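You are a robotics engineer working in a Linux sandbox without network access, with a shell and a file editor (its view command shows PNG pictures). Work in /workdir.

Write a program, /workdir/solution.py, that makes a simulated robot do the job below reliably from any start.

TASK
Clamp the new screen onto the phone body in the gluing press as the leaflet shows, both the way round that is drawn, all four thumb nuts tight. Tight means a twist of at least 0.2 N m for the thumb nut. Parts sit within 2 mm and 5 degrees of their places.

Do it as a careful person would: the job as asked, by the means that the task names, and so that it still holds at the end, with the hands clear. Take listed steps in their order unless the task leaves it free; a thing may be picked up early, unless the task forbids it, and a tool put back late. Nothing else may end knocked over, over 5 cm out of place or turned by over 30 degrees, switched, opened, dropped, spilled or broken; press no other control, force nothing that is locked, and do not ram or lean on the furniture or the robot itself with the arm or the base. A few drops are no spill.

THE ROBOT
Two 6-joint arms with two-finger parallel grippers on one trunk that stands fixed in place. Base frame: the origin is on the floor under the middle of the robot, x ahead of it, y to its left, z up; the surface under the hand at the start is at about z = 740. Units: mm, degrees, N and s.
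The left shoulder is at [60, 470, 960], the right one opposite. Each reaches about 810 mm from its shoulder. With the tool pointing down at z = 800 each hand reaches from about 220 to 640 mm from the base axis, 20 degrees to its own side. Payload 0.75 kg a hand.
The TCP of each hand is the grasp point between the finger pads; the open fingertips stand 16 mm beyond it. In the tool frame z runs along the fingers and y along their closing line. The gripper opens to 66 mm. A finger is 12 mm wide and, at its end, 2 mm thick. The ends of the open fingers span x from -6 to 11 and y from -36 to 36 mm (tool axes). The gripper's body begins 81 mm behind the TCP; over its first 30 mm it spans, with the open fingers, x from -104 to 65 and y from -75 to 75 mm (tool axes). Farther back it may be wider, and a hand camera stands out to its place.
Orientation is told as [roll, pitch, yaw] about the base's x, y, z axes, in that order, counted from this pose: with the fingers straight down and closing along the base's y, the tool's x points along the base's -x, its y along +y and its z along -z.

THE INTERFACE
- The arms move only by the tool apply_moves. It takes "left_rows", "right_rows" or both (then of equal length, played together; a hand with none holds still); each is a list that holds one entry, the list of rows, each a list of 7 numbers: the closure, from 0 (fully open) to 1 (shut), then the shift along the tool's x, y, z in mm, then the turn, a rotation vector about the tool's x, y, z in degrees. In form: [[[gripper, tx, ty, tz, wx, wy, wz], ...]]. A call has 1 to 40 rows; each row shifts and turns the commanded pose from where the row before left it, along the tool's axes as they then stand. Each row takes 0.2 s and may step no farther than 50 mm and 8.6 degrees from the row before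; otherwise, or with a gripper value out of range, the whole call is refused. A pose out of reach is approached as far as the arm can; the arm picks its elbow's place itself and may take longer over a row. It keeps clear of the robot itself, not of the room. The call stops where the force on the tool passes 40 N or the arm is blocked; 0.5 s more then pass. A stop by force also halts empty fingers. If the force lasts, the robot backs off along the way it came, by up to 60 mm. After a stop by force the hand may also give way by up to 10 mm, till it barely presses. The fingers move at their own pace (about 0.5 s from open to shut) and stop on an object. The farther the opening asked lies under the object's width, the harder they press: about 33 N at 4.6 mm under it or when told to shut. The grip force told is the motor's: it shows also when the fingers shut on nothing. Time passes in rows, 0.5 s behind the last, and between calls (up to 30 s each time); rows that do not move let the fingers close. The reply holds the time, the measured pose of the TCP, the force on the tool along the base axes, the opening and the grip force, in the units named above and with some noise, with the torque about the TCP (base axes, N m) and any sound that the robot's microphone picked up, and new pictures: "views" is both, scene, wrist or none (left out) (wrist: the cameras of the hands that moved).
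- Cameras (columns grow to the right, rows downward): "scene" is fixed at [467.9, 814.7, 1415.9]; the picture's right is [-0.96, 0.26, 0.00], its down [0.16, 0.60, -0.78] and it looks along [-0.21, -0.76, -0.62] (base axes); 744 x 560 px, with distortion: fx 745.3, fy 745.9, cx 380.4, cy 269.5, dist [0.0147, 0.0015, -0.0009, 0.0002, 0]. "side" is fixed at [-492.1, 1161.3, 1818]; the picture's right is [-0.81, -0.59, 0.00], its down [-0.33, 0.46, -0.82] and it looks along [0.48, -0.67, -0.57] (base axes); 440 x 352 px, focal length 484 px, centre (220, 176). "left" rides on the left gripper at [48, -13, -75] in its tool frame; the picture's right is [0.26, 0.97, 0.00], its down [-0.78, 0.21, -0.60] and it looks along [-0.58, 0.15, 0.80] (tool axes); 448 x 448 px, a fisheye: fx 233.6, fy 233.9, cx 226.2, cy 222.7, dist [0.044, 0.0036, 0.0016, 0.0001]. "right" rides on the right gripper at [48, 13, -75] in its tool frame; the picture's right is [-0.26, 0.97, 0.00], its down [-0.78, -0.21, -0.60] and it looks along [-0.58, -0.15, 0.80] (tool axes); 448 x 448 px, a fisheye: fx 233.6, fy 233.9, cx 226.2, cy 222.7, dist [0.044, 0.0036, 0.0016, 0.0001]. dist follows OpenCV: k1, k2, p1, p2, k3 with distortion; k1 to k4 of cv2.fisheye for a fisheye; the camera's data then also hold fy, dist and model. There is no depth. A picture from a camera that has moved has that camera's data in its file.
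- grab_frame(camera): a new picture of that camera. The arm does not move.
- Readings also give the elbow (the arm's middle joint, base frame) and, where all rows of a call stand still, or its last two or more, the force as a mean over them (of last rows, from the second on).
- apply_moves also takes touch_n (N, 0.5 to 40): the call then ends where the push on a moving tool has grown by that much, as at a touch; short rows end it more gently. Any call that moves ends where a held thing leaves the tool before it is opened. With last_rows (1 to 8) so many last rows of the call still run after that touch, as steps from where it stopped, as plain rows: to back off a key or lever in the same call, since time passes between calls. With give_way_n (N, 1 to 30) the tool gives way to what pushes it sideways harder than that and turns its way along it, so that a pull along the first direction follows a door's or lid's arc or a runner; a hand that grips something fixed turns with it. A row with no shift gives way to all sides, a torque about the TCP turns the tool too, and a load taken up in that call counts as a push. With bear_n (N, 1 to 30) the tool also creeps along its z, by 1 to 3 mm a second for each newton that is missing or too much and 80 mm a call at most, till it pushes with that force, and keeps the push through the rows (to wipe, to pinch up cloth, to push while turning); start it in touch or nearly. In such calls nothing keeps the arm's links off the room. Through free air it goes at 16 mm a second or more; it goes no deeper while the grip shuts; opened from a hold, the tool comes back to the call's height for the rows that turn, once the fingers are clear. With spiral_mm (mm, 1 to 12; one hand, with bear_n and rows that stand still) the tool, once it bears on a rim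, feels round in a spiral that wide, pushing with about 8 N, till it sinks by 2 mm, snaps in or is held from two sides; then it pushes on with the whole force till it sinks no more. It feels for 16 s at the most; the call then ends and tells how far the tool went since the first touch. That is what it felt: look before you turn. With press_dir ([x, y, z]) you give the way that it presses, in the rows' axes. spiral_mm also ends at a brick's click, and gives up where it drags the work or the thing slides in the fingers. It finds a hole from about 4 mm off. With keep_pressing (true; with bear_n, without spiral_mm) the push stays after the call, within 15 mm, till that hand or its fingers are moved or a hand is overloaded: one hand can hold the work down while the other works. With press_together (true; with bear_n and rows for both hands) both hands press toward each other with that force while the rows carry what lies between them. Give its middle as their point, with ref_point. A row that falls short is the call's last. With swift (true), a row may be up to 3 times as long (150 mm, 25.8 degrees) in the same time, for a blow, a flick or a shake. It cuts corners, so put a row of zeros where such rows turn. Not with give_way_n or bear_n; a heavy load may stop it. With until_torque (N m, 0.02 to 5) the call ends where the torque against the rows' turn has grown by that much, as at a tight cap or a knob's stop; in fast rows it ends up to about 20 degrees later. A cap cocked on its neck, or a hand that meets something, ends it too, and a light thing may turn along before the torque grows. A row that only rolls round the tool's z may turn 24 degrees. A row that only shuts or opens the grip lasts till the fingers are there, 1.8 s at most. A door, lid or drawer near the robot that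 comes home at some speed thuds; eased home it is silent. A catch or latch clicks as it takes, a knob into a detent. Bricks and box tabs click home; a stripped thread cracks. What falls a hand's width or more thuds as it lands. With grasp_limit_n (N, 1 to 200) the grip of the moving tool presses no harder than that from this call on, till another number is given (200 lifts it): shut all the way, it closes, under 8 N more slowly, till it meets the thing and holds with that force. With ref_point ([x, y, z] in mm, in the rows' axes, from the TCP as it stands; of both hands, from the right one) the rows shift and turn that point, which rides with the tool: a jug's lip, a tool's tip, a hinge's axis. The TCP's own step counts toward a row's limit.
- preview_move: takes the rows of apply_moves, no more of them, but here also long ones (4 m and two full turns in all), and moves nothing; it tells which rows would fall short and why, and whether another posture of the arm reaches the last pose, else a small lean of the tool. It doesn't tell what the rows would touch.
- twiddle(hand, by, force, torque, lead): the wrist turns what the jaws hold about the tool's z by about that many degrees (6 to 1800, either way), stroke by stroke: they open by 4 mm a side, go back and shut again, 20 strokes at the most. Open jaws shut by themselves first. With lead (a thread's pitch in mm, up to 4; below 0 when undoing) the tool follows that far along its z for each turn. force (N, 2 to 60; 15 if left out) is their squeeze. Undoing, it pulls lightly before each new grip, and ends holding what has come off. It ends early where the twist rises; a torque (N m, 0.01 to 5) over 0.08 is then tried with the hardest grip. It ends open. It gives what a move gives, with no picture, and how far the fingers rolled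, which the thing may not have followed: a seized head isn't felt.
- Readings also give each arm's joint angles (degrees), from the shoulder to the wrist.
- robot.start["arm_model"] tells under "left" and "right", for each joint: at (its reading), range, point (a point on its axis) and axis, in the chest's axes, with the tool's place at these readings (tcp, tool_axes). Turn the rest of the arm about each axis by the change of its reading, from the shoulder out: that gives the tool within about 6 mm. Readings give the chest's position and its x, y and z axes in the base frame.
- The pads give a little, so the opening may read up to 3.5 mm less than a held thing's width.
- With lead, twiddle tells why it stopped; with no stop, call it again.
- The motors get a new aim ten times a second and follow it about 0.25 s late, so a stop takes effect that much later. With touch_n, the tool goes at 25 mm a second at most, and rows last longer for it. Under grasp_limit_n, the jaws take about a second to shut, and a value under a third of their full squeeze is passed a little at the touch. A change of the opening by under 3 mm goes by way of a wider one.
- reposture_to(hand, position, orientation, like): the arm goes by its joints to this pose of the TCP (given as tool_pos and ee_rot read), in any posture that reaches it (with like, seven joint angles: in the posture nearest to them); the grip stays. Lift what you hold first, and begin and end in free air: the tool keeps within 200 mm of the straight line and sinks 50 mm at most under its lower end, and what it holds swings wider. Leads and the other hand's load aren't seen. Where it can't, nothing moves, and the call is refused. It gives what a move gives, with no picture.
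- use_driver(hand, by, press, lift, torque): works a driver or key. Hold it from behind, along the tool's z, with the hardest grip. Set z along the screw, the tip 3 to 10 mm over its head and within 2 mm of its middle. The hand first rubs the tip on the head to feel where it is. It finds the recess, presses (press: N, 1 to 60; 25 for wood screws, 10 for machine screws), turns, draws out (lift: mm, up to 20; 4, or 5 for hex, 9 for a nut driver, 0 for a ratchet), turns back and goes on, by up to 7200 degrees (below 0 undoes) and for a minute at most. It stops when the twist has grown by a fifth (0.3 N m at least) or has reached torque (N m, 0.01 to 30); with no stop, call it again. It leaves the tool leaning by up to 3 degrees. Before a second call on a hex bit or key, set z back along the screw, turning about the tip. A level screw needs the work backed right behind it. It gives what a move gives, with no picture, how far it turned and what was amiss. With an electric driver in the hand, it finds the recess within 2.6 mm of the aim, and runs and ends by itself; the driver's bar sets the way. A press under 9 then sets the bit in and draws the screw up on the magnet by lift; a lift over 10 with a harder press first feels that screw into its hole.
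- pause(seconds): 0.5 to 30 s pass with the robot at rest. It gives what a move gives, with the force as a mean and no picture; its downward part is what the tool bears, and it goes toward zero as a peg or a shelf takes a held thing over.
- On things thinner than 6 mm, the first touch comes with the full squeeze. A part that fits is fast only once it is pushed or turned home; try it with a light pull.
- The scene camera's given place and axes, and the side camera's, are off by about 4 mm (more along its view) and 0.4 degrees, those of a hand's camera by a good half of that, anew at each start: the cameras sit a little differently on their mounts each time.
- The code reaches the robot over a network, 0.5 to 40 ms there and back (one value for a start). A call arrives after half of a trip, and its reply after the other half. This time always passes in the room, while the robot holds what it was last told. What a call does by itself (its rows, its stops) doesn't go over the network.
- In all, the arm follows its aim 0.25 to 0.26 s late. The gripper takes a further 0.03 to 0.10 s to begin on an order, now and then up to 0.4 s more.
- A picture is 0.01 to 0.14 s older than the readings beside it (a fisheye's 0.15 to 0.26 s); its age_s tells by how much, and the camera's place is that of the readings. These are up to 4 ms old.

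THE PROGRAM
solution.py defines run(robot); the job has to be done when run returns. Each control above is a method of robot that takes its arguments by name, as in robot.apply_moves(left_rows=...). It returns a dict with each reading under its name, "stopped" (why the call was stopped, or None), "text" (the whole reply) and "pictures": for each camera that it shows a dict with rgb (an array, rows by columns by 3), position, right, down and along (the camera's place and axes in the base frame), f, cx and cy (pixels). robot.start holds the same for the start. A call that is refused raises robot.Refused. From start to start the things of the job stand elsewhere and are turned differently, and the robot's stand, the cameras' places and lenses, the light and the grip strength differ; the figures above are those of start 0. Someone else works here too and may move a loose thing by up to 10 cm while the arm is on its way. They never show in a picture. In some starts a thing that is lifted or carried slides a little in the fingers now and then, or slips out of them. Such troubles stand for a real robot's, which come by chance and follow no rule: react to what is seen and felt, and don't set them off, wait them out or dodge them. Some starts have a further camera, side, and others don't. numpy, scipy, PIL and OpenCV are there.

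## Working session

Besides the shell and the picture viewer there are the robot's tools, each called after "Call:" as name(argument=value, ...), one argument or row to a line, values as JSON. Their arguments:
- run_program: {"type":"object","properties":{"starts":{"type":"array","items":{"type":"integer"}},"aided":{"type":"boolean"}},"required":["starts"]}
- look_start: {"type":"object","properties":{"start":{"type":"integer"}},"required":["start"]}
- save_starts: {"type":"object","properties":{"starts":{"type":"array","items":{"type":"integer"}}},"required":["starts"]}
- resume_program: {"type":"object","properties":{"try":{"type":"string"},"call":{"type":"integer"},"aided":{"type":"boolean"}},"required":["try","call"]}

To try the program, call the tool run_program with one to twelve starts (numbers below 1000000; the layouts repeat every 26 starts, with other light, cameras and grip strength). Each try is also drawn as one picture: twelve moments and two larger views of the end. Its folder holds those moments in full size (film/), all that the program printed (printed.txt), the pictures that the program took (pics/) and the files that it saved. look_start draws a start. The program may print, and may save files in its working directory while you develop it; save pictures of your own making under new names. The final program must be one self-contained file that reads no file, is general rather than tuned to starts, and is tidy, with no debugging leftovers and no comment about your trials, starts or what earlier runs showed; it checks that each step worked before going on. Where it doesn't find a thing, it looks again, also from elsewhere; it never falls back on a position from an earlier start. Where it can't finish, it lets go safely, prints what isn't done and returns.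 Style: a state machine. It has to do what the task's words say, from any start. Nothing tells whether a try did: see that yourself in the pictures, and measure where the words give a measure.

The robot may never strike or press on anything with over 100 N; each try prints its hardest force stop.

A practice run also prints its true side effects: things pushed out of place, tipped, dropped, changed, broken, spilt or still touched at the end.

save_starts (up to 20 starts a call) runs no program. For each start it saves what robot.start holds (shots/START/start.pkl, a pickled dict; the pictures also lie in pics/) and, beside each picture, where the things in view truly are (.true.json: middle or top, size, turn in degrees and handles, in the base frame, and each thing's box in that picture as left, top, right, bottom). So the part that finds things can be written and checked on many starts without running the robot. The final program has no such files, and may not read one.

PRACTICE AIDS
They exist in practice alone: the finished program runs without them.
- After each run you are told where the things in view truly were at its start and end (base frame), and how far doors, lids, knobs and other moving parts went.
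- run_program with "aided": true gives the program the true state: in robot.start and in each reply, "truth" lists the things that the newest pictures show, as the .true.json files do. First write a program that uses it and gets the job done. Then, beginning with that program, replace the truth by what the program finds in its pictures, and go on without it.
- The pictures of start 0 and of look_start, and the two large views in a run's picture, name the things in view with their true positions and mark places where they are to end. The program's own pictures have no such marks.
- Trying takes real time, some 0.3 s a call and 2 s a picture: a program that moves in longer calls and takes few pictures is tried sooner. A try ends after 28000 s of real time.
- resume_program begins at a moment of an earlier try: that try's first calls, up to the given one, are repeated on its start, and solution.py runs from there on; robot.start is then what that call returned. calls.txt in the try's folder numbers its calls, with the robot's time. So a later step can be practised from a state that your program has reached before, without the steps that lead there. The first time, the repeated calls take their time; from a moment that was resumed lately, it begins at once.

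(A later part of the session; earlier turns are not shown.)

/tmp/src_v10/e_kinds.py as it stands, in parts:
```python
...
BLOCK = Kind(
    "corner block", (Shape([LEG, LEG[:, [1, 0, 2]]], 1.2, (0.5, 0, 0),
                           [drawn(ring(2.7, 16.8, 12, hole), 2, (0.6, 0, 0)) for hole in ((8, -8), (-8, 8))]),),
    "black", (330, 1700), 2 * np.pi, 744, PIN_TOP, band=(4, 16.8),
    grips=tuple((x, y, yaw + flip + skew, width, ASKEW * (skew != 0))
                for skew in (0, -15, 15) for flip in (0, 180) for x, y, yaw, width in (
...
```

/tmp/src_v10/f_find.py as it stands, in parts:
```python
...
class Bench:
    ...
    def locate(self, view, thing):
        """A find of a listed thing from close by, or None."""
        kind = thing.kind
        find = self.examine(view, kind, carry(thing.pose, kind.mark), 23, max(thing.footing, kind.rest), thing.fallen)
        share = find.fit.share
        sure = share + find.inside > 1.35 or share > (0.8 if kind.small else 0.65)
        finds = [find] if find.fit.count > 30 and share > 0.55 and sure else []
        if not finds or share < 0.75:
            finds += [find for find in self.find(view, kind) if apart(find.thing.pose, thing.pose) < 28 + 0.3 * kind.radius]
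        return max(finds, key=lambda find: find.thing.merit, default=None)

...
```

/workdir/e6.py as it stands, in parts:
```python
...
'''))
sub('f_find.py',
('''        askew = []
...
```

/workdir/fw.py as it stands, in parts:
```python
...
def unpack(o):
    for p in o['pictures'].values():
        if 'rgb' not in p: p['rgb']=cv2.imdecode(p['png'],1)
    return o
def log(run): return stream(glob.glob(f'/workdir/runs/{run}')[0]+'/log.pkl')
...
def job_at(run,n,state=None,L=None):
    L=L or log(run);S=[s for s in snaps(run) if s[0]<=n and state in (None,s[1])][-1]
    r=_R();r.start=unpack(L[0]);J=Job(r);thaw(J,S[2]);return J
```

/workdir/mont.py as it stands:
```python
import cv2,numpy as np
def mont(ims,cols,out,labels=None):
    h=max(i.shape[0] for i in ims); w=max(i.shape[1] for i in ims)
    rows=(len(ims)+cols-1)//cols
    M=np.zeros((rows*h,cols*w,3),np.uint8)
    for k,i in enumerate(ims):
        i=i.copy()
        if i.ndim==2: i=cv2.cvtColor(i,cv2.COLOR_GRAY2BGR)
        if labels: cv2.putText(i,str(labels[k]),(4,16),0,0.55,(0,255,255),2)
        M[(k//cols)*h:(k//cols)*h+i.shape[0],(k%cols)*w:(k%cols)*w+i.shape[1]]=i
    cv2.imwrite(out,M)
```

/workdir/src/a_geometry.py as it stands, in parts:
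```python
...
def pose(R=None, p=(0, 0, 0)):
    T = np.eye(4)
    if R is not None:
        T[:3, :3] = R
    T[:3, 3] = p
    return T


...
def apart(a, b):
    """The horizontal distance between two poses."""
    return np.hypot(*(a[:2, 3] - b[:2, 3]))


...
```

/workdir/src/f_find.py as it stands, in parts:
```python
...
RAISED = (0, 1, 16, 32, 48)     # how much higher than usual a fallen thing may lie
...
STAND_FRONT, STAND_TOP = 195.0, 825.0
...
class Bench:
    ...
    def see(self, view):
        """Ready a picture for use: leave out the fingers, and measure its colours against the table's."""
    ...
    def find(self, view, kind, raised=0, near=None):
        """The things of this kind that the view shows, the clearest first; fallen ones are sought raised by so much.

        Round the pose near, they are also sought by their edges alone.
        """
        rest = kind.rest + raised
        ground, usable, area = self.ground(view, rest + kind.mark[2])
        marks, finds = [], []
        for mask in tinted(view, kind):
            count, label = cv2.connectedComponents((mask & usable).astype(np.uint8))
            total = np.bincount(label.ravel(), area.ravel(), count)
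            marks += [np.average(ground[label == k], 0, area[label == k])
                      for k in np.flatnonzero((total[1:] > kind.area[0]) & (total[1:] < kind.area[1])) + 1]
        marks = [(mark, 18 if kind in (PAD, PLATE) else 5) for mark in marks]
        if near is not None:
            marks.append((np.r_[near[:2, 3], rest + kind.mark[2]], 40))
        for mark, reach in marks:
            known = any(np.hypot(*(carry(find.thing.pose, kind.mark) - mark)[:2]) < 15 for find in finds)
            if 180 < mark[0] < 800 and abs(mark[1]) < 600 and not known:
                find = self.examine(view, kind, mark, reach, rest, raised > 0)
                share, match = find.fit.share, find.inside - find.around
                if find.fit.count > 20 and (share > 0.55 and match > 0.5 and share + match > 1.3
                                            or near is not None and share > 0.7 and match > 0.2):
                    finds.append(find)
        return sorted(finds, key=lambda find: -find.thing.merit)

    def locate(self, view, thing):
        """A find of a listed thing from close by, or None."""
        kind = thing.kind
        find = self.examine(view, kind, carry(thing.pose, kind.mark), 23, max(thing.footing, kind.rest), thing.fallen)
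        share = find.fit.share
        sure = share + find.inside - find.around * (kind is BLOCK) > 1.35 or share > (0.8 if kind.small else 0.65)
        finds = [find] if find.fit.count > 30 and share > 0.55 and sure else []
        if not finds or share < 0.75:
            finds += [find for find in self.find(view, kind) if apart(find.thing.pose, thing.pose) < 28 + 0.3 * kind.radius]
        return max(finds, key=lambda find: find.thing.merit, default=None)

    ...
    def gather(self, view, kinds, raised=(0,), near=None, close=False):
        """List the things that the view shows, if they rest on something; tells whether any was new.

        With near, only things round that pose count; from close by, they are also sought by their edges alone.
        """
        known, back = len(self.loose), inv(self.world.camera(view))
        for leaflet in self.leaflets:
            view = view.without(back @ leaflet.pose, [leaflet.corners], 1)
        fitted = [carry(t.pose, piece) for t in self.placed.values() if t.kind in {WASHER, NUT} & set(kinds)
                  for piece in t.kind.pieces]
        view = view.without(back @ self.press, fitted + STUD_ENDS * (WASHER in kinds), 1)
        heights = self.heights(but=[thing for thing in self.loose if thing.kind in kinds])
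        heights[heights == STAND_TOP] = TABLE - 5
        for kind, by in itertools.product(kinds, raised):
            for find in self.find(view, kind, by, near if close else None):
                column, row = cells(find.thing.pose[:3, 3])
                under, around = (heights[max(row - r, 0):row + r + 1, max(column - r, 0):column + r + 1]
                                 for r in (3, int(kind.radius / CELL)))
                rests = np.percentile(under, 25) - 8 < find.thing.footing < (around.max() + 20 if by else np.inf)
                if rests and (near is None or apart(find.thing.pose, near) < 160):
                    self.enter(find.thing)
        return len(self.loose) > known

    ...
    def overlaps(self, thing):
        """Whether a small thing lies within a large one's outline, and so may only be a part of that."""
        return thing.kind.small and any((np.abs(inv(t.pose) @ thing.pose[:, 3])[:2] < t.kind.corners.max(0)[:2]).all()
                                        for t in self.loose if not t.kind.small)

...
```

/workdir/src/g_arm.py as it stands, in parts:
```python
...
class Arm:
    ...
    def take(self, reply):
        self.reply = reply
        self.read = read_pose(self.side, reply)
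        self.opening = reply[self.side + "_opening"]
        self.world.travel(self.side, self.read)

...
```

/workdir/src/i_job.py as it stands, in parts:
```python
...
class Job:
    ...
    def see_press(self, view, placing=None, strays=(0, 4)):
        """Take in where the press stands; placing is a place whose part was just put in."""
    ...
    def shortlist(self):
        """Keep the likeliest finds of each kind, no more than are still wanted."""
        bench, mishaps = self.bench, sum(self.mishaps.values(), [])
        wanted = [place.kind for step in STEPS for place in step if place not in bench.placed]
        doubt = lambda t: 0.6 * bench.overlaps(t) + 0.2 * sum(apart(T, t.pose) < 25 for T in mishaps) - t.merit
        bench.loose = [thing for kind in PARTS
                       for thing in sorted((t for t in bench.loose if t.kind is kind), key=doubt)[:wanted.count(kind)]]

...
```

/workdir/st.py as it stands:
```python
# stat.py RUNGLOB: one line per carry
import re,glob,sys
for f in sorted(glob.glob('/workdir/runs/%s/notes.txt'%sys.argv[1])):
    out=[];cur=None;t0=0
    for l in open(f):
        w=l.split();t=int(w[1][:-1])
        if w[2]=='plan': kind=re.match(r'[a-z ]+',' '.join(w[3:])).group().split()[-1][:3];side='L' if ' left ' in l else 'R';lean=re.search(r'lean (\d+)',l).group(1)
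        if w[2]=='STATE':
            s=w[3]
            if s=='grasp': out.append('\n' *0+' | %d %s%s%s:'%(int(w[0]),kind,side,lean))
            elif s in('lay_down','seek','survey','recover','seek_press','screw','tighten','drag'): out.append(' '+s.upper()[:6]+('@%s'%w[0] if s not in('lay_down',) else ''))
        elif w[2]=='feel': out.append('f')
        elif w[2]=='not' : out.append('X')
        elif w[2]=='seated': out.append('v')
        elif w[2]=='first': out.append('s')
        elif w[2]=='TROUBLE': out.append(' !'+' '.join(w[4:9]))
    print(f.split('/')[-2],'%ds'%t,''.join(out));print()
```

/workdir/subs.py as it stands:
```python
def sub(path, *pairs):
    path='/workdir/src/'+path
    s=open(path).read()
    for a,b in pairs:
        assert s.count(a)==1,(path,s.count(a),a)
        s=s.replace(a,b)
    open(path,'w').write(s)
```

```bash
cd /workdir && sed -n 420,760p src/i_job.py; cat fw.py
```

```text
        plan, arm, bench = self.plan, self.arm, self.bench
        kind, planner, place = plan.thing.kind, self.planner(), bench.press @ plan.place.pose
        tool, cost = planner.best_hold(arm.side, kind, shifted(place, 3 * UP), self.hold, plan.width)
        if kind is NUT:
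            tool = next(iter(planner.stroke(arm.side, shifted(place, 3 * UP), self.hold)), tool)
        if cost >= NEVER:
            self.setbacks += 1
            return self.lay_down
        seat, planned = shifted(inv(bench.press) @ tool @ self.hold, -3 * UP), self.hold
        goal = lambda z: shifted(bench.press @ seat @ inv(self.hold), (z - seat[2, 3]) * UP)
        self.travel(goal(kind.gate + 25), look=True)
        just_seen, self.press_sought = self.press_sought, False
        if not self.see_press(self.see_hold()) and not just_seen:
            return self.seek_press
        above = max(kind.gate, seat[2, 3] + 2) + 9
        for attempt in range(4):
            arm.move(within_reach(arm.side, goal(above), REACH + 3), speed=60, look=True)
            self.see_press(self.see_hold())
            if self.rolled() and self.setbacks < 6:
                self.setbacks += 1
                return self.lay_down
            if np.linalg.norm(motion_of(inv(planned) @ self.hold)[3:5]) > 12 * DEG or stretch(arm.side, goal(kind.gate)) > REACH + 2:
                break
            stray = arm.aim(goal(kind.gate), self.hold[:3, 3], 1.0, *((2.0, 2.0) if kind.small else (1.2, 0.6)), least=1.5)
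            if stray < 1.5 + attempt / 2 and (self.catch_thread(goal(kind.gate), 1.5 + attempt) if kind is NUT
                                              else self.sink(goal, seat[2, 3])):
                note("   seated", arm.miss(goal(seat[2, 3]), self.hold[:3, 3]))  # DEV
                return self.release
            note("   not in", arm.miss(goal(kind.gate), self.hold[:3, 3]))  # DEV
            arm.move(within_reach(arm.side, goal(above + 10), REACH + 3), speed=60)
        self.setbacks += 1
        return self.insert if self.setbacks % 2 and self.setbacks < self.PATIENCE else self.lay_down

    def sink(self, goal, seat):
        """Work the held thing down to its seat, or till the fingertips touch; goal gives the tool's pose for a height."""
        arm, kind, foot = self.arm, self.plan.thing.kind, self.hold[:3, 3]
        lowest = seat + max(0, self.overhang())
        coax = lambda T, slack: arm.lower(T, foot, slack) or (arm.feel(T, foot, slack) and arm.lower(T, foot, slack))
        if kind.gate - lowest < 5 and not kind.small:
            arm.lower(goal(lowest - 2), foot, push=3)
            self.see_press(self.see_hold())
            miss = arm.miss(goal(lowest), self.hold[:3, 3])
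            self.jolt()
            return np.hypot(*miss[:2]) < 1.2 + self.setbacks / 8 and abs(miss[5]) < 1.2
        home = coax(goal(max(kind.gate - 4, lowest)), 1.0)
        if home:
            if kind.gate - lowest > 10:
                arm.move(goal(lowest + 3), speed=30, free=False)
            arm.lower(goal(lowest - 2), foot, push=5)
            home = self.washer_on() if kind is WASHER else arm.miss(goal(lowest), foot)[2] > -1.8 or coax(goal(lowest), 1.8)
        self.jolt()
        return home

    def washer_on(self):
        """Whether the held washer is round its stud; one that has caught on the tip swings or slides in the fingers."""
        self.see_press(self.see_hold())
        T = inv(self.bench.press @ self.plan.place.pose) @ self.arm.tool @ self.hold
        note("   washer at", T[:3, 3], lean_of(T) / DEG, self.hold_clear)  # DEV
        return T[2, 3] < 8.5 and lean_of(T) < 15 * DEG

    def catch_thread(self, start, wobble):
        """Set the held nut on its stud, turn it on while circling it ever wider, and try it with a light pull."""
        arm, foot = self.arm, self.hold[:3, 3]
        self.jolt()
        if arm.lower(shifted(start, -5 * UP), foot) or arm.miss(start, foot)[2] < -7:
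            return False
        stroke = self.planner().stroke(arm.side, start @ self.hold, self.hold)
        radii = wobble * np.sin(np.linspace(0, np.pi, len(stroke)))
        arm.trace([swung(shifted(T, -5 * UP), r * np.array([np.cos(0.8 * k), np.sin(0.8 * k), 0]))
                   for k, (T, r) in enumerate(zip(stroke, radii))], free=False)
        note("   first stroke", len(stroke), arm.miss(start, self.hold[:3, 3])[:3], arm.twist)  # DEV
        turned = arm.tool
        for _ in range(2):
            arm.rise(12, free=False)
            risen = arm.tool[2, 3] - min(turned[2, 3], start[2, 3])
            note("   pulled up", risen, arm.opening, arm.burden)  # DEV
            caught = risen < 2 or arm.burden > self.CAUGHT
            if caught or risen > 7:
                break
        self.jolt(3)
        if not self.gripping(NUT_WIDTH):
            raise Trouble("the thumb nut has left the fingers")
        if caught:
            arm.lower(turned, foot, slack=2, push=12)
        return caught

    def release(self):
        """Let go of the thing in its place."""
        self.let_go(self.plan.width, look=True)
        return self.check

    def seating(self, place, heights=None):
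        """How far a part lies from its place (shift and turn), or None if the present picture does not show it there."""
        kind, view = place.kind, self.see()
        heights = heights or ((4, 7, 10) if kind is NUT else (0, 3, 6, 9))
        self.see_press(view, place)
        press = self.world.expect(view, "press")[0]
        X0 = press @ place.pose
        view = view.without(press, POSTS if kind not in (WASHER, NUT) else STUD_ENDS * (kind is WASHER), 1)
        view.either_way = kind is WASHER
        model, play = washer_in_shade if kind is WASHER else kind, 2 if kind.period else 0.8
        fit = view.fit(model, X0, spread(play, play, 4, 1.5, 1.5, 3 if kind.period else 0.01),
                       view.search(model, [X0], lattice(1.5 * play, play * 0.75, heights)), (4, 3, 2, 2))
        trace(view, "check", kind, fit, motion_of(inv(X0) @ fit.X))  # DEV
        if fit.share < 0.5 or fit.count < 18:
            return None
        off, level = motion_of(inv(X0) @ fit.X), [0, 1, 5]
        if abs(off[2]) < 2.5 and not kind.small:
            off[level] = np.linalg.solve(fit.info[np.ix_(level, level)] + np.eye(3), (fit.info @ off)[level])
        return off

    def accept(self, place, off):
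        """Count a part as placed if it lies no farther than this from its place; tells whether it does."""
        unguided = place.kind is PAD and place.pose[2, 3] > BASE_TOP
        if (off is None or np.hypot(*off[:2]) > (1.6 if unguided else 2.5) or np.linalg.norm(off[3:]) > 4 * DEG
                or off[2] > {NUT: 11, WASHER: 6, BLOCK: 3.5}.get(place.kind, 2.5)):
            return False
        self.bench.placed[place] = Thing(place.kind, place.pose @ motion(off * (1, 1, 0, 0, 0, 1) * unguided))
        self.setbacks = self.surveys = 0
        return True

    def check(self):
        """See that the thing sits in its place, from elsewhere too if need be."""
        place, arm, bench, seen = self.plan.place, self.arm, self.bench, None
        for look, aside in enumerate(((0, 0), (-20, 15), (10, -30))):
            if place.kind is WASHER and look == 1:
                self.tamp(place)
            elif look:
                self.look_from(shifted(arm.tool @ pose(p=(*aside, 0)), 10 * UP))
            off = self.seating(place)
            if self.accept(place, off):
                return self.choose
            seen = seen if off is None and not place.kind.small else off
        if seen is None:
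            self.lost = Thing(place.kind, bench.press @ place.pose)
            return self.seek
        self.setbacks += 1
        bench.loose.append(Thing(place.kind, bench.press @ place.pose @ motion(seen), fallen=True, misplaced=True))
        return self.choose

    def tamp(self, place):
        """Press down a washer that may hang on its stud's tip, with a fingertip on either side of the stud."""
        arm = self.arm
        top = carry(self.bench.press @ place.pose, (0, 0, 3.8))
        goal = shifted(arm.tool, top - carry(arm.tool, TIP))
        arm.jaws(13)
        arm.move(shifted(goal, 24 * UP), speed=60)
        arm.aim(shifted(goal, 8 * UP), TIP, across=1.2)
        arm.lower(goal, TIP, push=8)
        self.jolt()
        self.let_go(self.plan.width, look=True)

    # ------------------------------------------------------------ the nuts

    def straddle(self):
        """Bring the open fingers round the nut; gives its stroke in the press's frame, and its height over its seat."""
        bench = self.bench
        side, hold, stroke = self.planner(self.nut).best_stroke(bench.press @ self.nut.pose, self.arm.side)
        note("   stroke of", len(stroke), side, "lean %.0f" % (lean_of(hold) / DEG), self.nut.pose[:2, 3])  # DEV
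        if len(stroke) < 3:
            raise Trouble("the thumb nut is out of reach")
        stroke = inv(bench.press) @ stroke
        self.use(side)
        self.arm.closure = 1 - gape(NUT_WIDTH) / WIDE
        self.travel(shifted(bench.press @ stroke[0], 32 * UP), look=True)
        height = self.nut_height((0, 3, 6, 9), 0 if self.nut in self.snug else 4)
        self.come_round(shifted(bench.press @ stroke[0], height * UP))
        return stroke, height

    def nut_height(self, heights, otherwise):
        off = self.seating(self.nut, heights)
        return max(otherwise if off is None else off[2], 0)

    def grip_nut(self, squeeze, height):
        """Close on the nut; gives its pose in the tool's frame, where the fingers have centred it."""
        self.jolt()
        self.arm.jaws(0, squeeze)
        if not self.gripping(NUT_WIDTH):
            raise Trouble("the fingers missed the thumb nut")
        hold = inv(self.arm.tool) @ shifted(self.bench.press @ self.nut.pose, height * UP)
        note("   grip", self.arm.opening, carry(hold, (0, 0, 9)))  # DEV
        return shifted(hold, -carry(hold, (0, 0, 9)) * (0, 1, 0))

    def screw(self):
        """Run the nut down its stud with a light grip, stroke by stroke, till it is snug or is seen to stay at its seat."""
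        stroke, height = self.straddle()
        arm, arc = self.arm, (len(stroke) - 1) * NOTCH
        notches = np.arange(len(stroke))[::-3 if lean_of(stroke[0]) < 5 * DEG else -2][::-1]
        at = lambda k: shifted(self.bench.press @ stroke[k], height * UP)
        at_seat = 0.0
        for _ in range(int(11 * 2 * np.pi / arc) + 1):
            hold = self.grip_nut(12, height)
            turns = [arm.tool @ hold @ pose(rz(-a), -PITCH * a / (2 * np.pi) * UP) @ inv(hold) for a in notches * NOTCH]
            if arm.trace(turns, free=False, swift=True, until_torque=self.SNUG) or arm.twist > self.SNUG:
                break
            note("   turned", arm.twist, arm.lag() / DEG, arm.miss(turns[-1], TIP)[:3])  # DEV
            height = max(height - PITCH * arc / (2 * np.pi), 0)
            arm.relax()
            arm.jaws(gape(NUT_WIDTH))
            arm.trace([at(k) for k in (*notches[::-1], 0)], free=False, swift=True, look=True)
            height = self.nut_height((height - 1.5, height + 1.5), height)
            at_seat = (at_seat + arc) * (height < 0.2)
            if at_seat > 3 * np.pi:
                break
            miss = arm.miss(at(0), TIP)
            note("   back", height, miss)  # DEV
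            if miss[2] > 4:
                self.come_round(at(0))
            elif np.hypot(*miss[:2]) > 2.5 or miss[2] < -2.5:
                arm.aim(at(0), TIP, across=1.8, lean=2.5, yaw=4)
                arm.lower(at(0), TIP, slack=1.5, push=5)
        else:
            raise Trouble("the thumb nut does not come to its seat")
        note("   snug", arm.twist, joints(arm.side, arm.read)[5] / DEG)  # DEV
        self.let_go(NUT_WIDTH, look=True)
        if self.nut_height((0, 3, 6), height) < 3.5:
            self.snug.append(self.nut)
        else:
            self.setbacks += 1
        arm.get_in_step()
        return self.choose

    def tighten(self):
        """Turn the nut on in small steps with the hardest grip, till the wrist feels that it is tight."""
        self.tried.append(self.nut)
        stroke, _ = self.straddle()
        arm, turned, firm = self.arm, 0.0, 0
        hold = self.grip_nut(NUT.squeeze, 0)
        while firm < 5 and turned < min((len(stroke) - 1) * NOTCH, 120 * DEG):
            step = np.clip((self.AIMED + 0.03 - arm.twist) / 0.12, 1, 4) * DEG
            arm.send([arm.command @ hold @ pose(rz(-step)) @ inv(hold)])
            note("   tighten %.1f" % (turned / DEG), arm.twist, arm.lag() / DEG, joints(arm.side, arm.read)[5] / DEG, arm.opening)  # DEV
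            turned, firm = turned + step, firm + (arm.twist > self.TIGHT) + 2 * (arm.twist > self.AIMED)
        twist = arm.twist
        self.let_go(NUT_WIDTH)
        if firm >= 5:
            self.tight.append(self.nut)
            self.setbacks = 0
        else:
            self.setbacks += 0.5
            if twist < self.SNUG:
                self.snug.remove(self.nut)
        return self.choose

    # ------------------------------------------------------------ when something went wrong

    def seek(self):
        """Look for a thing that fell, was moved or lies askew, round where it last was."""
        bench, lost = self.bench, self.lost
        self.setbacks += 1
        close = [(10, 15, 810), (10, -15, 810)] * lost.kind.small
        for dx, dy, z in close + [(-90, 0, 885), (-50, 60, 885), (-110, -70, 885)]:
            view, _ = self.look_from(hand_at(max(lost.pose[0, 3] + dx, 230), lost.pose[1, 3] + dy, z))
            if bench.gather(view, [lost.kind], RAISED, lost.pose, (dx, dy, z) in close):
                break
        self.shortlist()
        return self.choose

    def inspect(self):
        """Look closely at a thing for which no carry was found; a flat part may lie hemmed in on the bare table."""
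        thing, (x, y) = self.plan.thing, self.plan.thing.pose[:2, 3]
        self.setbacks += 1
        self.use("left" if y > 0 else "right")
        view, _ = self.look_from(hand_at(max(x - 40, 230), y, 825))
        find = self.bench.locate(view, thing)
        if not find:
            return self.survey
        self.bench.adopt(view, "thing", find)
        thing.pose = self.world.pose["thing"]
        note("   inspected", thing.pose[:3, 3], yaw_of(thing.pose) / DEG)  # DEV
        if self.best_plan(thing).cost < NEVER:
            return self.choose
        on_table = thing.kind in (PAD, BODY, SCREEN) and thing.pose[2, 3] < TABLE + 6
        return self.shove if on_table and np.isinf(self.planner(thing).takes(thing.kind, thing.pose)).all() else self.survey

    def shove(self):
        """Push a flat part along its length, to where the fingers have room beside it."""
        thing, kind = self.plan.thing, self.plan.thing.kind
        cost, side, start, push = self.planner(thing).best_shove(kind, thing.pose)
        note("shove", cost, side, push, thing.pose[:3, 3])  # DEV
        if cost >= NEVER:
            return self.survey
        self.use(side)
        arm = self.arm
        arm.closure = 1 - gape(FORK) / WIDE
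        self.travel(shifted(start, 35 * UP), look=True)
        self.see_press(self.see())
        self.come_round(start)
        arm.lower(shifted(start, -8 * UP), TIP, push=2)
        arm.move(shifted(arm.tool, push + (BEHIND - 6) * unit(push) - 2 * UP), speed=40, free=False)
        note("   shoved", arm.tool[:3, 3], start[:3, 3])  # DEV
        arm.move(shifted(arm.tool, 4 * UP - 8 * unit(push)), speed=40, free=False)
        arm.rise(40)
        self.jolt()
        thing.pose = shifted(thing.pose, push)
        return self.choose

    def seek_press(self):
        """With a part in hand, look for the press from higher up; it may have been moved."""
        self.setbacks += 1
        x, y = self.bench.press[:2, 3]
        for dx, dy in ((-110, 0), (-110, 70), (-110, -70)):
            self.press_sought = self.look_from(hand_at(x + dx, y + dy, 915, 5))[1]
            if self.press_sought:
                return self.insert if self.setbacks < self.PATIENCE else self.lay_down
        return self.lay_down

    def recover(self):
        """Come clear, and go on with what the hand still holds, or look for what it has let go or lost on its way."""
        arm = self.arm
        self.mishaps[arm.side].append(arm.tool)
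        self.jolt()
        if self.hold is not None:
            kind = self.plan.thing.kind
            back = (arm.set_out - arm.read)[:3, 3] * (1, 1, 0)
            self.lost = Thing(kind, shifted(arm.tool @ self.hold, min(0.75 * np.linalg.norm(back), 90) * unit(back)))
            arm.jaws(0, kind.squeeze)
            if self.gripping(self.plan.width) and self.setbacks < self.PATIENCE + 2:
                self.come_clear(30)
                return self.insert if self.plan.place and self.setbacks < self.PATIENCE else self.lay_down
        lost, self.hold = self.hold is not None, None
        arm.jaws(max(arm.opening + 13, WIDE * (1 - arm.closure)))
        self.come_clear(40)
        over_place = lost and self.plan.place and apart(self.lost.pose, self.bench.press @ self.plan.place.pose) < 8
        if over_place or self.stopped_in in (self.release, self.check):
            return self.check
        return self.seek if lost else self.choose

    def come_clear(self, height):
        with contextlib.suppress(Trouble):
            self.arm.rise(min(height, max(960 - self.arm.tool[2, 3], 0)))
        self.arm.get_in_step()

    def finish(self):
        """Take both hands clear."""
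        self.use(None)


def run(robot):
    Job(robot).run()
import glob,pickle,sys,time,os
for _f in sorted(glob.glob('/workdir/src/[a-z]_*.py')): exec(compile(open(_f).read(),_f,'exec'))
from mont import mont
np.set_printoptions(precision=2,suppress=True,linewidth=180)
def draw(v,sc=2,crop=None,gam=.7):
    im=(255*(v.lens['rgb'][:,:,::-1]/255.)**gam).astype(np.uint8)
    im=cv2.resize(im,None,fx=sc,fy=sc,interpolation=cv2.INTER_CUBIC)
    uv,ok=v.debug[:2]
    for u,a in zip(uv,ok): cv2.circle(im,tuple(((u+.5)*sc*16-8).astype(int)),14,(0,255,0) if a else (0,0,255),-1,cv2.LINE_AA,4)
    if crop:
        c=((uv.min(0)+uv.max(0))/2*sc).astype(int);r=int(crop*sc)
        im=cv2.copyMakeBorder(im,r,r,r,r,0)[c[1]:c[1]+2*r,c[0]:c[0]+2*r]
    return im
def rect(v,X,z,x0,x1,y0,y1,s,gam=.8):
    xs,ys=np.meshgrid(np.arange(x0,x1,1/s),np.arange(y1,y0,-1/s))
    uv=v.project(carry(X,np.stack([xs,ys,xs*0+z],-1)))
    im=View.sample(np.ascontiguousarray(v.lens['rgb'][:,:,::-1]),uv,cv2.INTER_CUBIC)
    return (255*(im/255.)**gam).astype(np.uint8)
def note(*a,**k): pass
def keep(*a,**k): pass
def stream(p):
    out=[]
    for q in sorted(glob.glob(p+'*')):
        with open(q,'rb') as f:
            while True:
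                try: out.append(pickle.load(f))
                except (EOFError,pickle.UnpicklingError): break
    return out
def unpack(o):
    for p in o['pictures'].values():
        if 'rgb' not in p: p['rgb']=cv2.imdecode(p['png'],1)
    return o
def log(run): return stream(glob.glob(f'/workdir/runs/{run}')[0]+'/log.pkl')
TRACE=[]
def trace(view,tag,kind,fit,extra=None): TRACE.append((tag,kind.name,fit.share,fit.count,extra,getattr(fit,'debug',(np.zeros((0,2)),[]))[:2]))
def overlay(rgb,marks,sc=1.4):
    im=cv2.resize((255*(rgb[:,:,::-1]/255.)**.7).astype(np.uint8),None,fx=sc,fy=sc,interpolation=cv2.INTER_CUBIC)
    for uv,ok,txt in marks:
        for u,a in zip(uv,ok): cv2.circle(im,tuple(((u+.5)*sc*16-8).astype(int)),10,(0,255,0) if a else (0,0,255),-1,cv2.LINE_AA,4)
        if len(uv): cv2.putText(im,txt,tuple(np.maximum(uv.min(0)*sc,(0,12)).astype(int)),0,.42,(255,0,255),1,cv2.LINE_AA)
    return im
NAME={'corner block':BLOCK,'silicone pad':PAD,'phone body':BODY,'new screen':SCREEN,'pressure plate':PLATE,'nylon washer':WASHER,'thumb nut':NUT,'press base':PRESS}
def mapimg(B):
    H=B.heights();im=np.dstack([H*0,np.clip((H-740)*2,0,255),H*0]).astype(np.uint8)
    for t in B.loose: cv2.putText(im,t.kind.name.split()[-1][:2]+'%.1f'%t.merit,cells(t.pose[:3,3]).tolist(),0,.35,(255,255,255))
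    return im[100:620,30:400]
import io,zlib,base64
_ALL_STEPS=STEPS
_src=open('/workdir/dev.py').read()
exec(_src[_src.index('def _named'):_src.index('def snapshot')]+_src[_src.index('def thaw'):_src.index('def restore')])
class _R: pass
def snaps(run): return stream(glob.glob(f'/workdir/runs/{run}')[0]+'/snap.pkl')
def job_at(run,n,state=None,L=None):
    L=L or log(run);S=[s for s in snaps(run) if s[0]<=n and state in (None,s[1])][-1]
    r=_R();r.start=unpack(L[0]);J=Job(r);thaw(J,S[2]);return J
```

```bash
cd /workdir && cat > t136.py <<'E'
exec(open('fw.py').read())
r='028_start107';L=log(r)
for n in (135,149,151,153,157,159,165,169):
    J=job_at(r,n-1,'seek',L);s=list(L[n]['pictures'])[0];J.arm=J.arms[s];J.arm.take(unpack(L[n]));v=J.see();J.see_press(v);B=J.bench
    f=lambda:[(t.pose[:3,3].round().tolist(),round(float(t.merit),2),B.overlaps(t)) for t in B.loose if t.kind is BLOCK]
    print(n,'before',f(),'placed',len(B.placed))
    B.gather(v,[BLOCK],RAISED,J.lost.pose,n in(135,149,151,153,159,165))
    print('   after',f())
E
time python t136.py; python st.py 028_start107 | head -60
```

```text
135 before [([194.0, -95.0, 777.0], 1.71, False)] placed 3
   after [([194.0, -95.0, 777.0], 1.71, False), ([274.0, -100.0, 744.0], 1.67, False), ([265.0, 169.0, 757.0], 1.56, True)]
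149 before [([194.0, -95.0, 777.0], 1.71, False), ([274.0, -100.0, 744.0], 1.67, False), ([194.0, 43.0, 798.0], 1.36, False)] placed 3
   after [([194.0, -95.0, 777.0], 1.71, False), ([274.0, -100.0, 744.0], 1.67, False), ([194.0, 43.0, 798.0], 1.36, False), ([184.0, 169.0, 750.0], 1.3, False), ([249.0, 62.0, 778.0], 1.29, True)]
151 before [([194.0, -95.0, 777.0], 1.71, False), ([274.0, -100.0, 744.0], 1.67, False), ([194.0, 43.0, 798.0], 1.36, False)] placed 3
   after [([194.0, -95.0, 777.0], 1.71, False), ([274.0, -100.0, 744.0], 1.67, False), ([194.0, 43.0, 798.0], 1.36, False), ([261.0, 169.0, 768.0], 1.25, True), ([258.0, 21.0, 787.0], 1.36, True)]
153 before [([194.0, -95.0, 777.0], 1.71, False), ([274.0, -100.0, 744.0], 1.67, False), ([194.0, 43.0, 798.0], 1.36, False), ([261.0, 169.0, 768.0], 1.25, True)] placed 3
   after [([194.0, -95.0, 777.0], 1.71, False), ([274.0, -100.0, 744.0], 1.67, False), ([194.0, 43.0, 798.0], 1.36, False), ([261.0, 169.0, 768.0], 1.25, True)]
157 before [([194.0, -95.0, 777.0], 1.71, False), ([274.0, -100.0, 744.0], 1.67, False), ([194.0, 43.0, 798.0], 1.36, False), ([261.0, 169.0, 768.0], 1.25, True)] placed 3
   after [([194.0, -95.0, 777.0], 1.71, False), ([274.0, -100.0, 744.0], 1.67, False), ([194.0, 43.0, 798.0], 1.36, False), ([261.0, 169.0, 768.0], 1.25, True), ([243.0, -8.0, 792.0], 1.46, True)]
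159 before [([194.0, -95.0, 777.0], 1.71, False), ([192.0, 33.0, 791.0], 1.55, False), ([274.0, -98.0, 744.0], 1.75, False), ([243.0, -8.0, 792.0], 1.46, True)] placed 3
   after [([194.0, -95.0, 777.0], 1.71, False), ([192.0, 33.0, 791.0], 1.55, False), ([274.0, -98.0, 744.0], 1.75, False), ([243.0, -8.0, 792.0], 1.46, True), ([248.0, 61.0, 778.0], 1.17, True)]
165 before [([194.0, -95.0, 777.0], 1.71, False), ([192.0, 33.0, 791.0], 1.55, False), ([274.0, -98.0, 744.0], 1.75, False), ([243.0, -8.0, 792.0], 1.46, True)] placed 3
   after [([194.0, -95.0, 777.0], 1.71, False), ([192.0, 33.0, 791.0], 1.55, False), ([274.0, -98.0, 744.0], 1.75, False), ([243.0, -8.0, 792.0], 1.46, True)]
169 before [([194.0, -95.0, 777.0], 1.71, False), ([192.0, 33.0, 791.0], 1.55, False), ([274.0, -98.0, 744.0], 1.75, False), ([243.0, -8.0, 792.0], 1.46, True)] placed 3
   after [([194.0, -95.0, 777.0], 1.71, False), ([192.0, 33.0, 791.0], 1.55, False), ([274.0, -98.0, 744.0], 1.75, False), ([241.0, -5.0, 796.0], 1.48, True)]
028_start107 1687s  SURVEY@2 | 12 bloR0:ffffv | 41 bloR14:v | 59 bloR0: LAY_DO | 79 bloL0:v | 103 bloR7: LAY_DO !right arm was stopped: stopped RECOVE@114 SEEK@118 | 120 bloR7: LAY_DO !right arm was stopped: stopped RECOVE@130 SEEK@134 | 137 bloL0: !fingers missed the corner block RECOVE@145 SEEK@148 SEEK@150 SEEK@152 SEEK@158 | 160 bloL7: !corner block is not where RECOVE@161 SEEK@164 | 171 bloL27:v | 193 padL7:v | 214 bodL7:Xv | 235 scrL7:v | 255 padL7:Xv | 285 padL7:v SURVEY@318 | 328 plaL7:v | 349 wasR0:v | 375 wasR7:v | 399 wasR33:v | 423 wasL39:v | 445 nutR0:sv SCREW@468 | 513 nutR7:sv SCREW@533 SCREW@555 | 590 nutL27:sv SCREW@620 | 698 nutR33:sv SCREW@720 TIGHTE@776 SCREW@835 TIGHTE@854 TIGHTE@880 TIGHTE@901 TIGHTE@934 TIGHTE@955 TIGHTE@974 TIGHTE@991 TIGHTE@1004

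real	0m31.333s
user	0m31.122s
sys	0m0.368s
```

```bash
cd /workdir && python - <<'E'
exec(open('subs.py').read())
sub('f_find.py',("share + find.inside - find.around * (kind is BLOCK) > 1.35","share + find.inside > 1.35"),
 ("if 180 < mark[0] < 800","if STAND_FRONT < mark[0] < 800"))
E
cat > t136.py <<'E'
exec(open('fw.py').read())
r='028_start107';L=log(r)
for n in (119,135,149,151,153,157,159,165,169):
    J=job_at(r,n-1,'seek',L);s=list(L[n]['pictures'])[0];J.arm=J.arms[s];J.arm.take(unpack(L[n]));v=J.see();J.see_press(v);B=J.bench
    B.loose=[t for t in B.loose if t.kind is not BLOCK]
    f=lambda:[(t.pose[:3,3].round().tolist(),round(float(t.merit),2),B.overlaps(t)) for t in B.loose if t.kind is BLOCK]
    B.gather(v,[BLOCK],RAISED,J.lost.pose,n in(119,135,149,151,153,159,165))
    print(n,J.lost.pose[:3,3].round(),f());J.shortlist();print('    ->',f())
E
time python t136.py
```

```text
119 [ 265. -124.  768.] [([285.0, -260.0, 742.0], 1.77, False), ([190.0, -97.0, 761.0], 1.62, False)]
    -> [([285.0, -260.0, 742.0], 1.77, False)]
135 [256.  26. 776.] [([274.0, -100.0, 744.0], 1.67, False), ([265.0, 169.0, 757.0], 1.56, True)]
    -> [([274.0, -100.0, 744.0], 1.67, False)]
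149 [264. 176. 755.] [([249.0, 62.0, 778.0], 1.29, True)]
    -> [([249.0, 62.0, 778.0], 1.29, True)]
151 [249.  62. 778.] [([261.0, 169.0, 768.0], 1.25, True), ([258.0, 21.0, 787.0], 1.36, True)]
    -> [([258.0, 21.0, 787.0], 1.36, True)]
153 [258.  21. 787.] [([274.0, -99.0, 743.0], 1.64, False)]
    -> [([274.0, -99.0, 743.0], 1.64, False)]
157 [258.  21. 787.] [([271.0, -96.0, 751.0], 1.66, False), ([243.0, -8.0, 792.0], 1.46, True)]
    -> [([271.0, -96.0, 751.0], 1.66, False)]
159 [261. 169. 768.] [([248.0, 61.0, 778.0], 1.17, True)]
    -> [([248.0, 61.0, 778.0], 1.17, True)]
165 [257.  37. 784.] [([273.0, -99.0, 742.0], 1.65, False), ([264.0, 0.0, 766.0], 1.3, True)]
    -> [([273.0, -99.0, 742.0], 1.65, False)]
169 [257.  37. 784.] [([275.0, -100.0, 742.0], 1.5, False), ([241.0, -5.0, 796.0], 1.48, True)]
    -> [([275.0, -100.0, 742.0], 1.5, False)]
real	0m31.409s
user	0m31.166s
sys	0m0.383s
```

```bash
cd /workdir && python - <<'E'
exec(open('subs.py').read())
sub('f_find.py',("if STAND_FRONT < mark[0] < 800","if 180 < mark[0] < 800"),
 ("""                if rests and (near is None or apart(find.thing.pose, near) < 160):""",
  """                if rests and find.thing.pose[0, 3] > STAND_FRONT + 10 and (near is None or apart(find.thing.pose, near) < 160):"""))
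E
python t136.py 2>&1 | head -4; ./build.sh && rm -rf /tmp/src_v11 && cp -r src /tmp/src_v11 && grep -n "def unit" -A3 src/a_geometry.py && grep -n "class Thing" -A16 src/e_kinds.py
```

```text
119 [ 265. -124.  768.] [([285.0, -260.0, 742.0], 1.77, False)]
    -> [([285.0, -260.0, 742.0], 1.77, False)]
135 [256.  26. 776.] [([274.0, -100.0, 744.0], 1.67, False), ([265.0, 169.0, 757.0], 1.56, True)]
    -> [([274.0, -100.0, 744.0], 1.67, False)]
46:def unit(v):
47-    v = np.asarray(v, float)
48-    return v / (np.linalg.norm(v, axis=-1, keepdims=True) + 1e-12)
49-
119:class Thing:
120-    """A loose part in the room's frame, or a part's place in the press's frame."""
121-    kind: Kind
122-    pose: np.ndarray
123-    merit: float = 0.0
124-    fallen: bool = False        # it may lie askew, and higher than usual
125-    misplaced: bool = False     # it is in the press, and was seen not to sit right
126-
127-    @property
128-    def footing(self):
129-        return self.pose[2, 3] - self.kind.perch(self.pose)
130-
131-
132-# The leaflet's steps, each with its places in the press, whose arrow points along -x.
133-STEPS = (
134-    [Thing(BLOCK, pose(rz(k * np.pi / 2), (63.4 * sx, 29.4 * sy, BASE_TOP))) for k, (sx, sy) in enumerate(QUARTERS)],
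135-    [Thing(PAD, pose(p=(0, 0, BASE_TOP)))],
```

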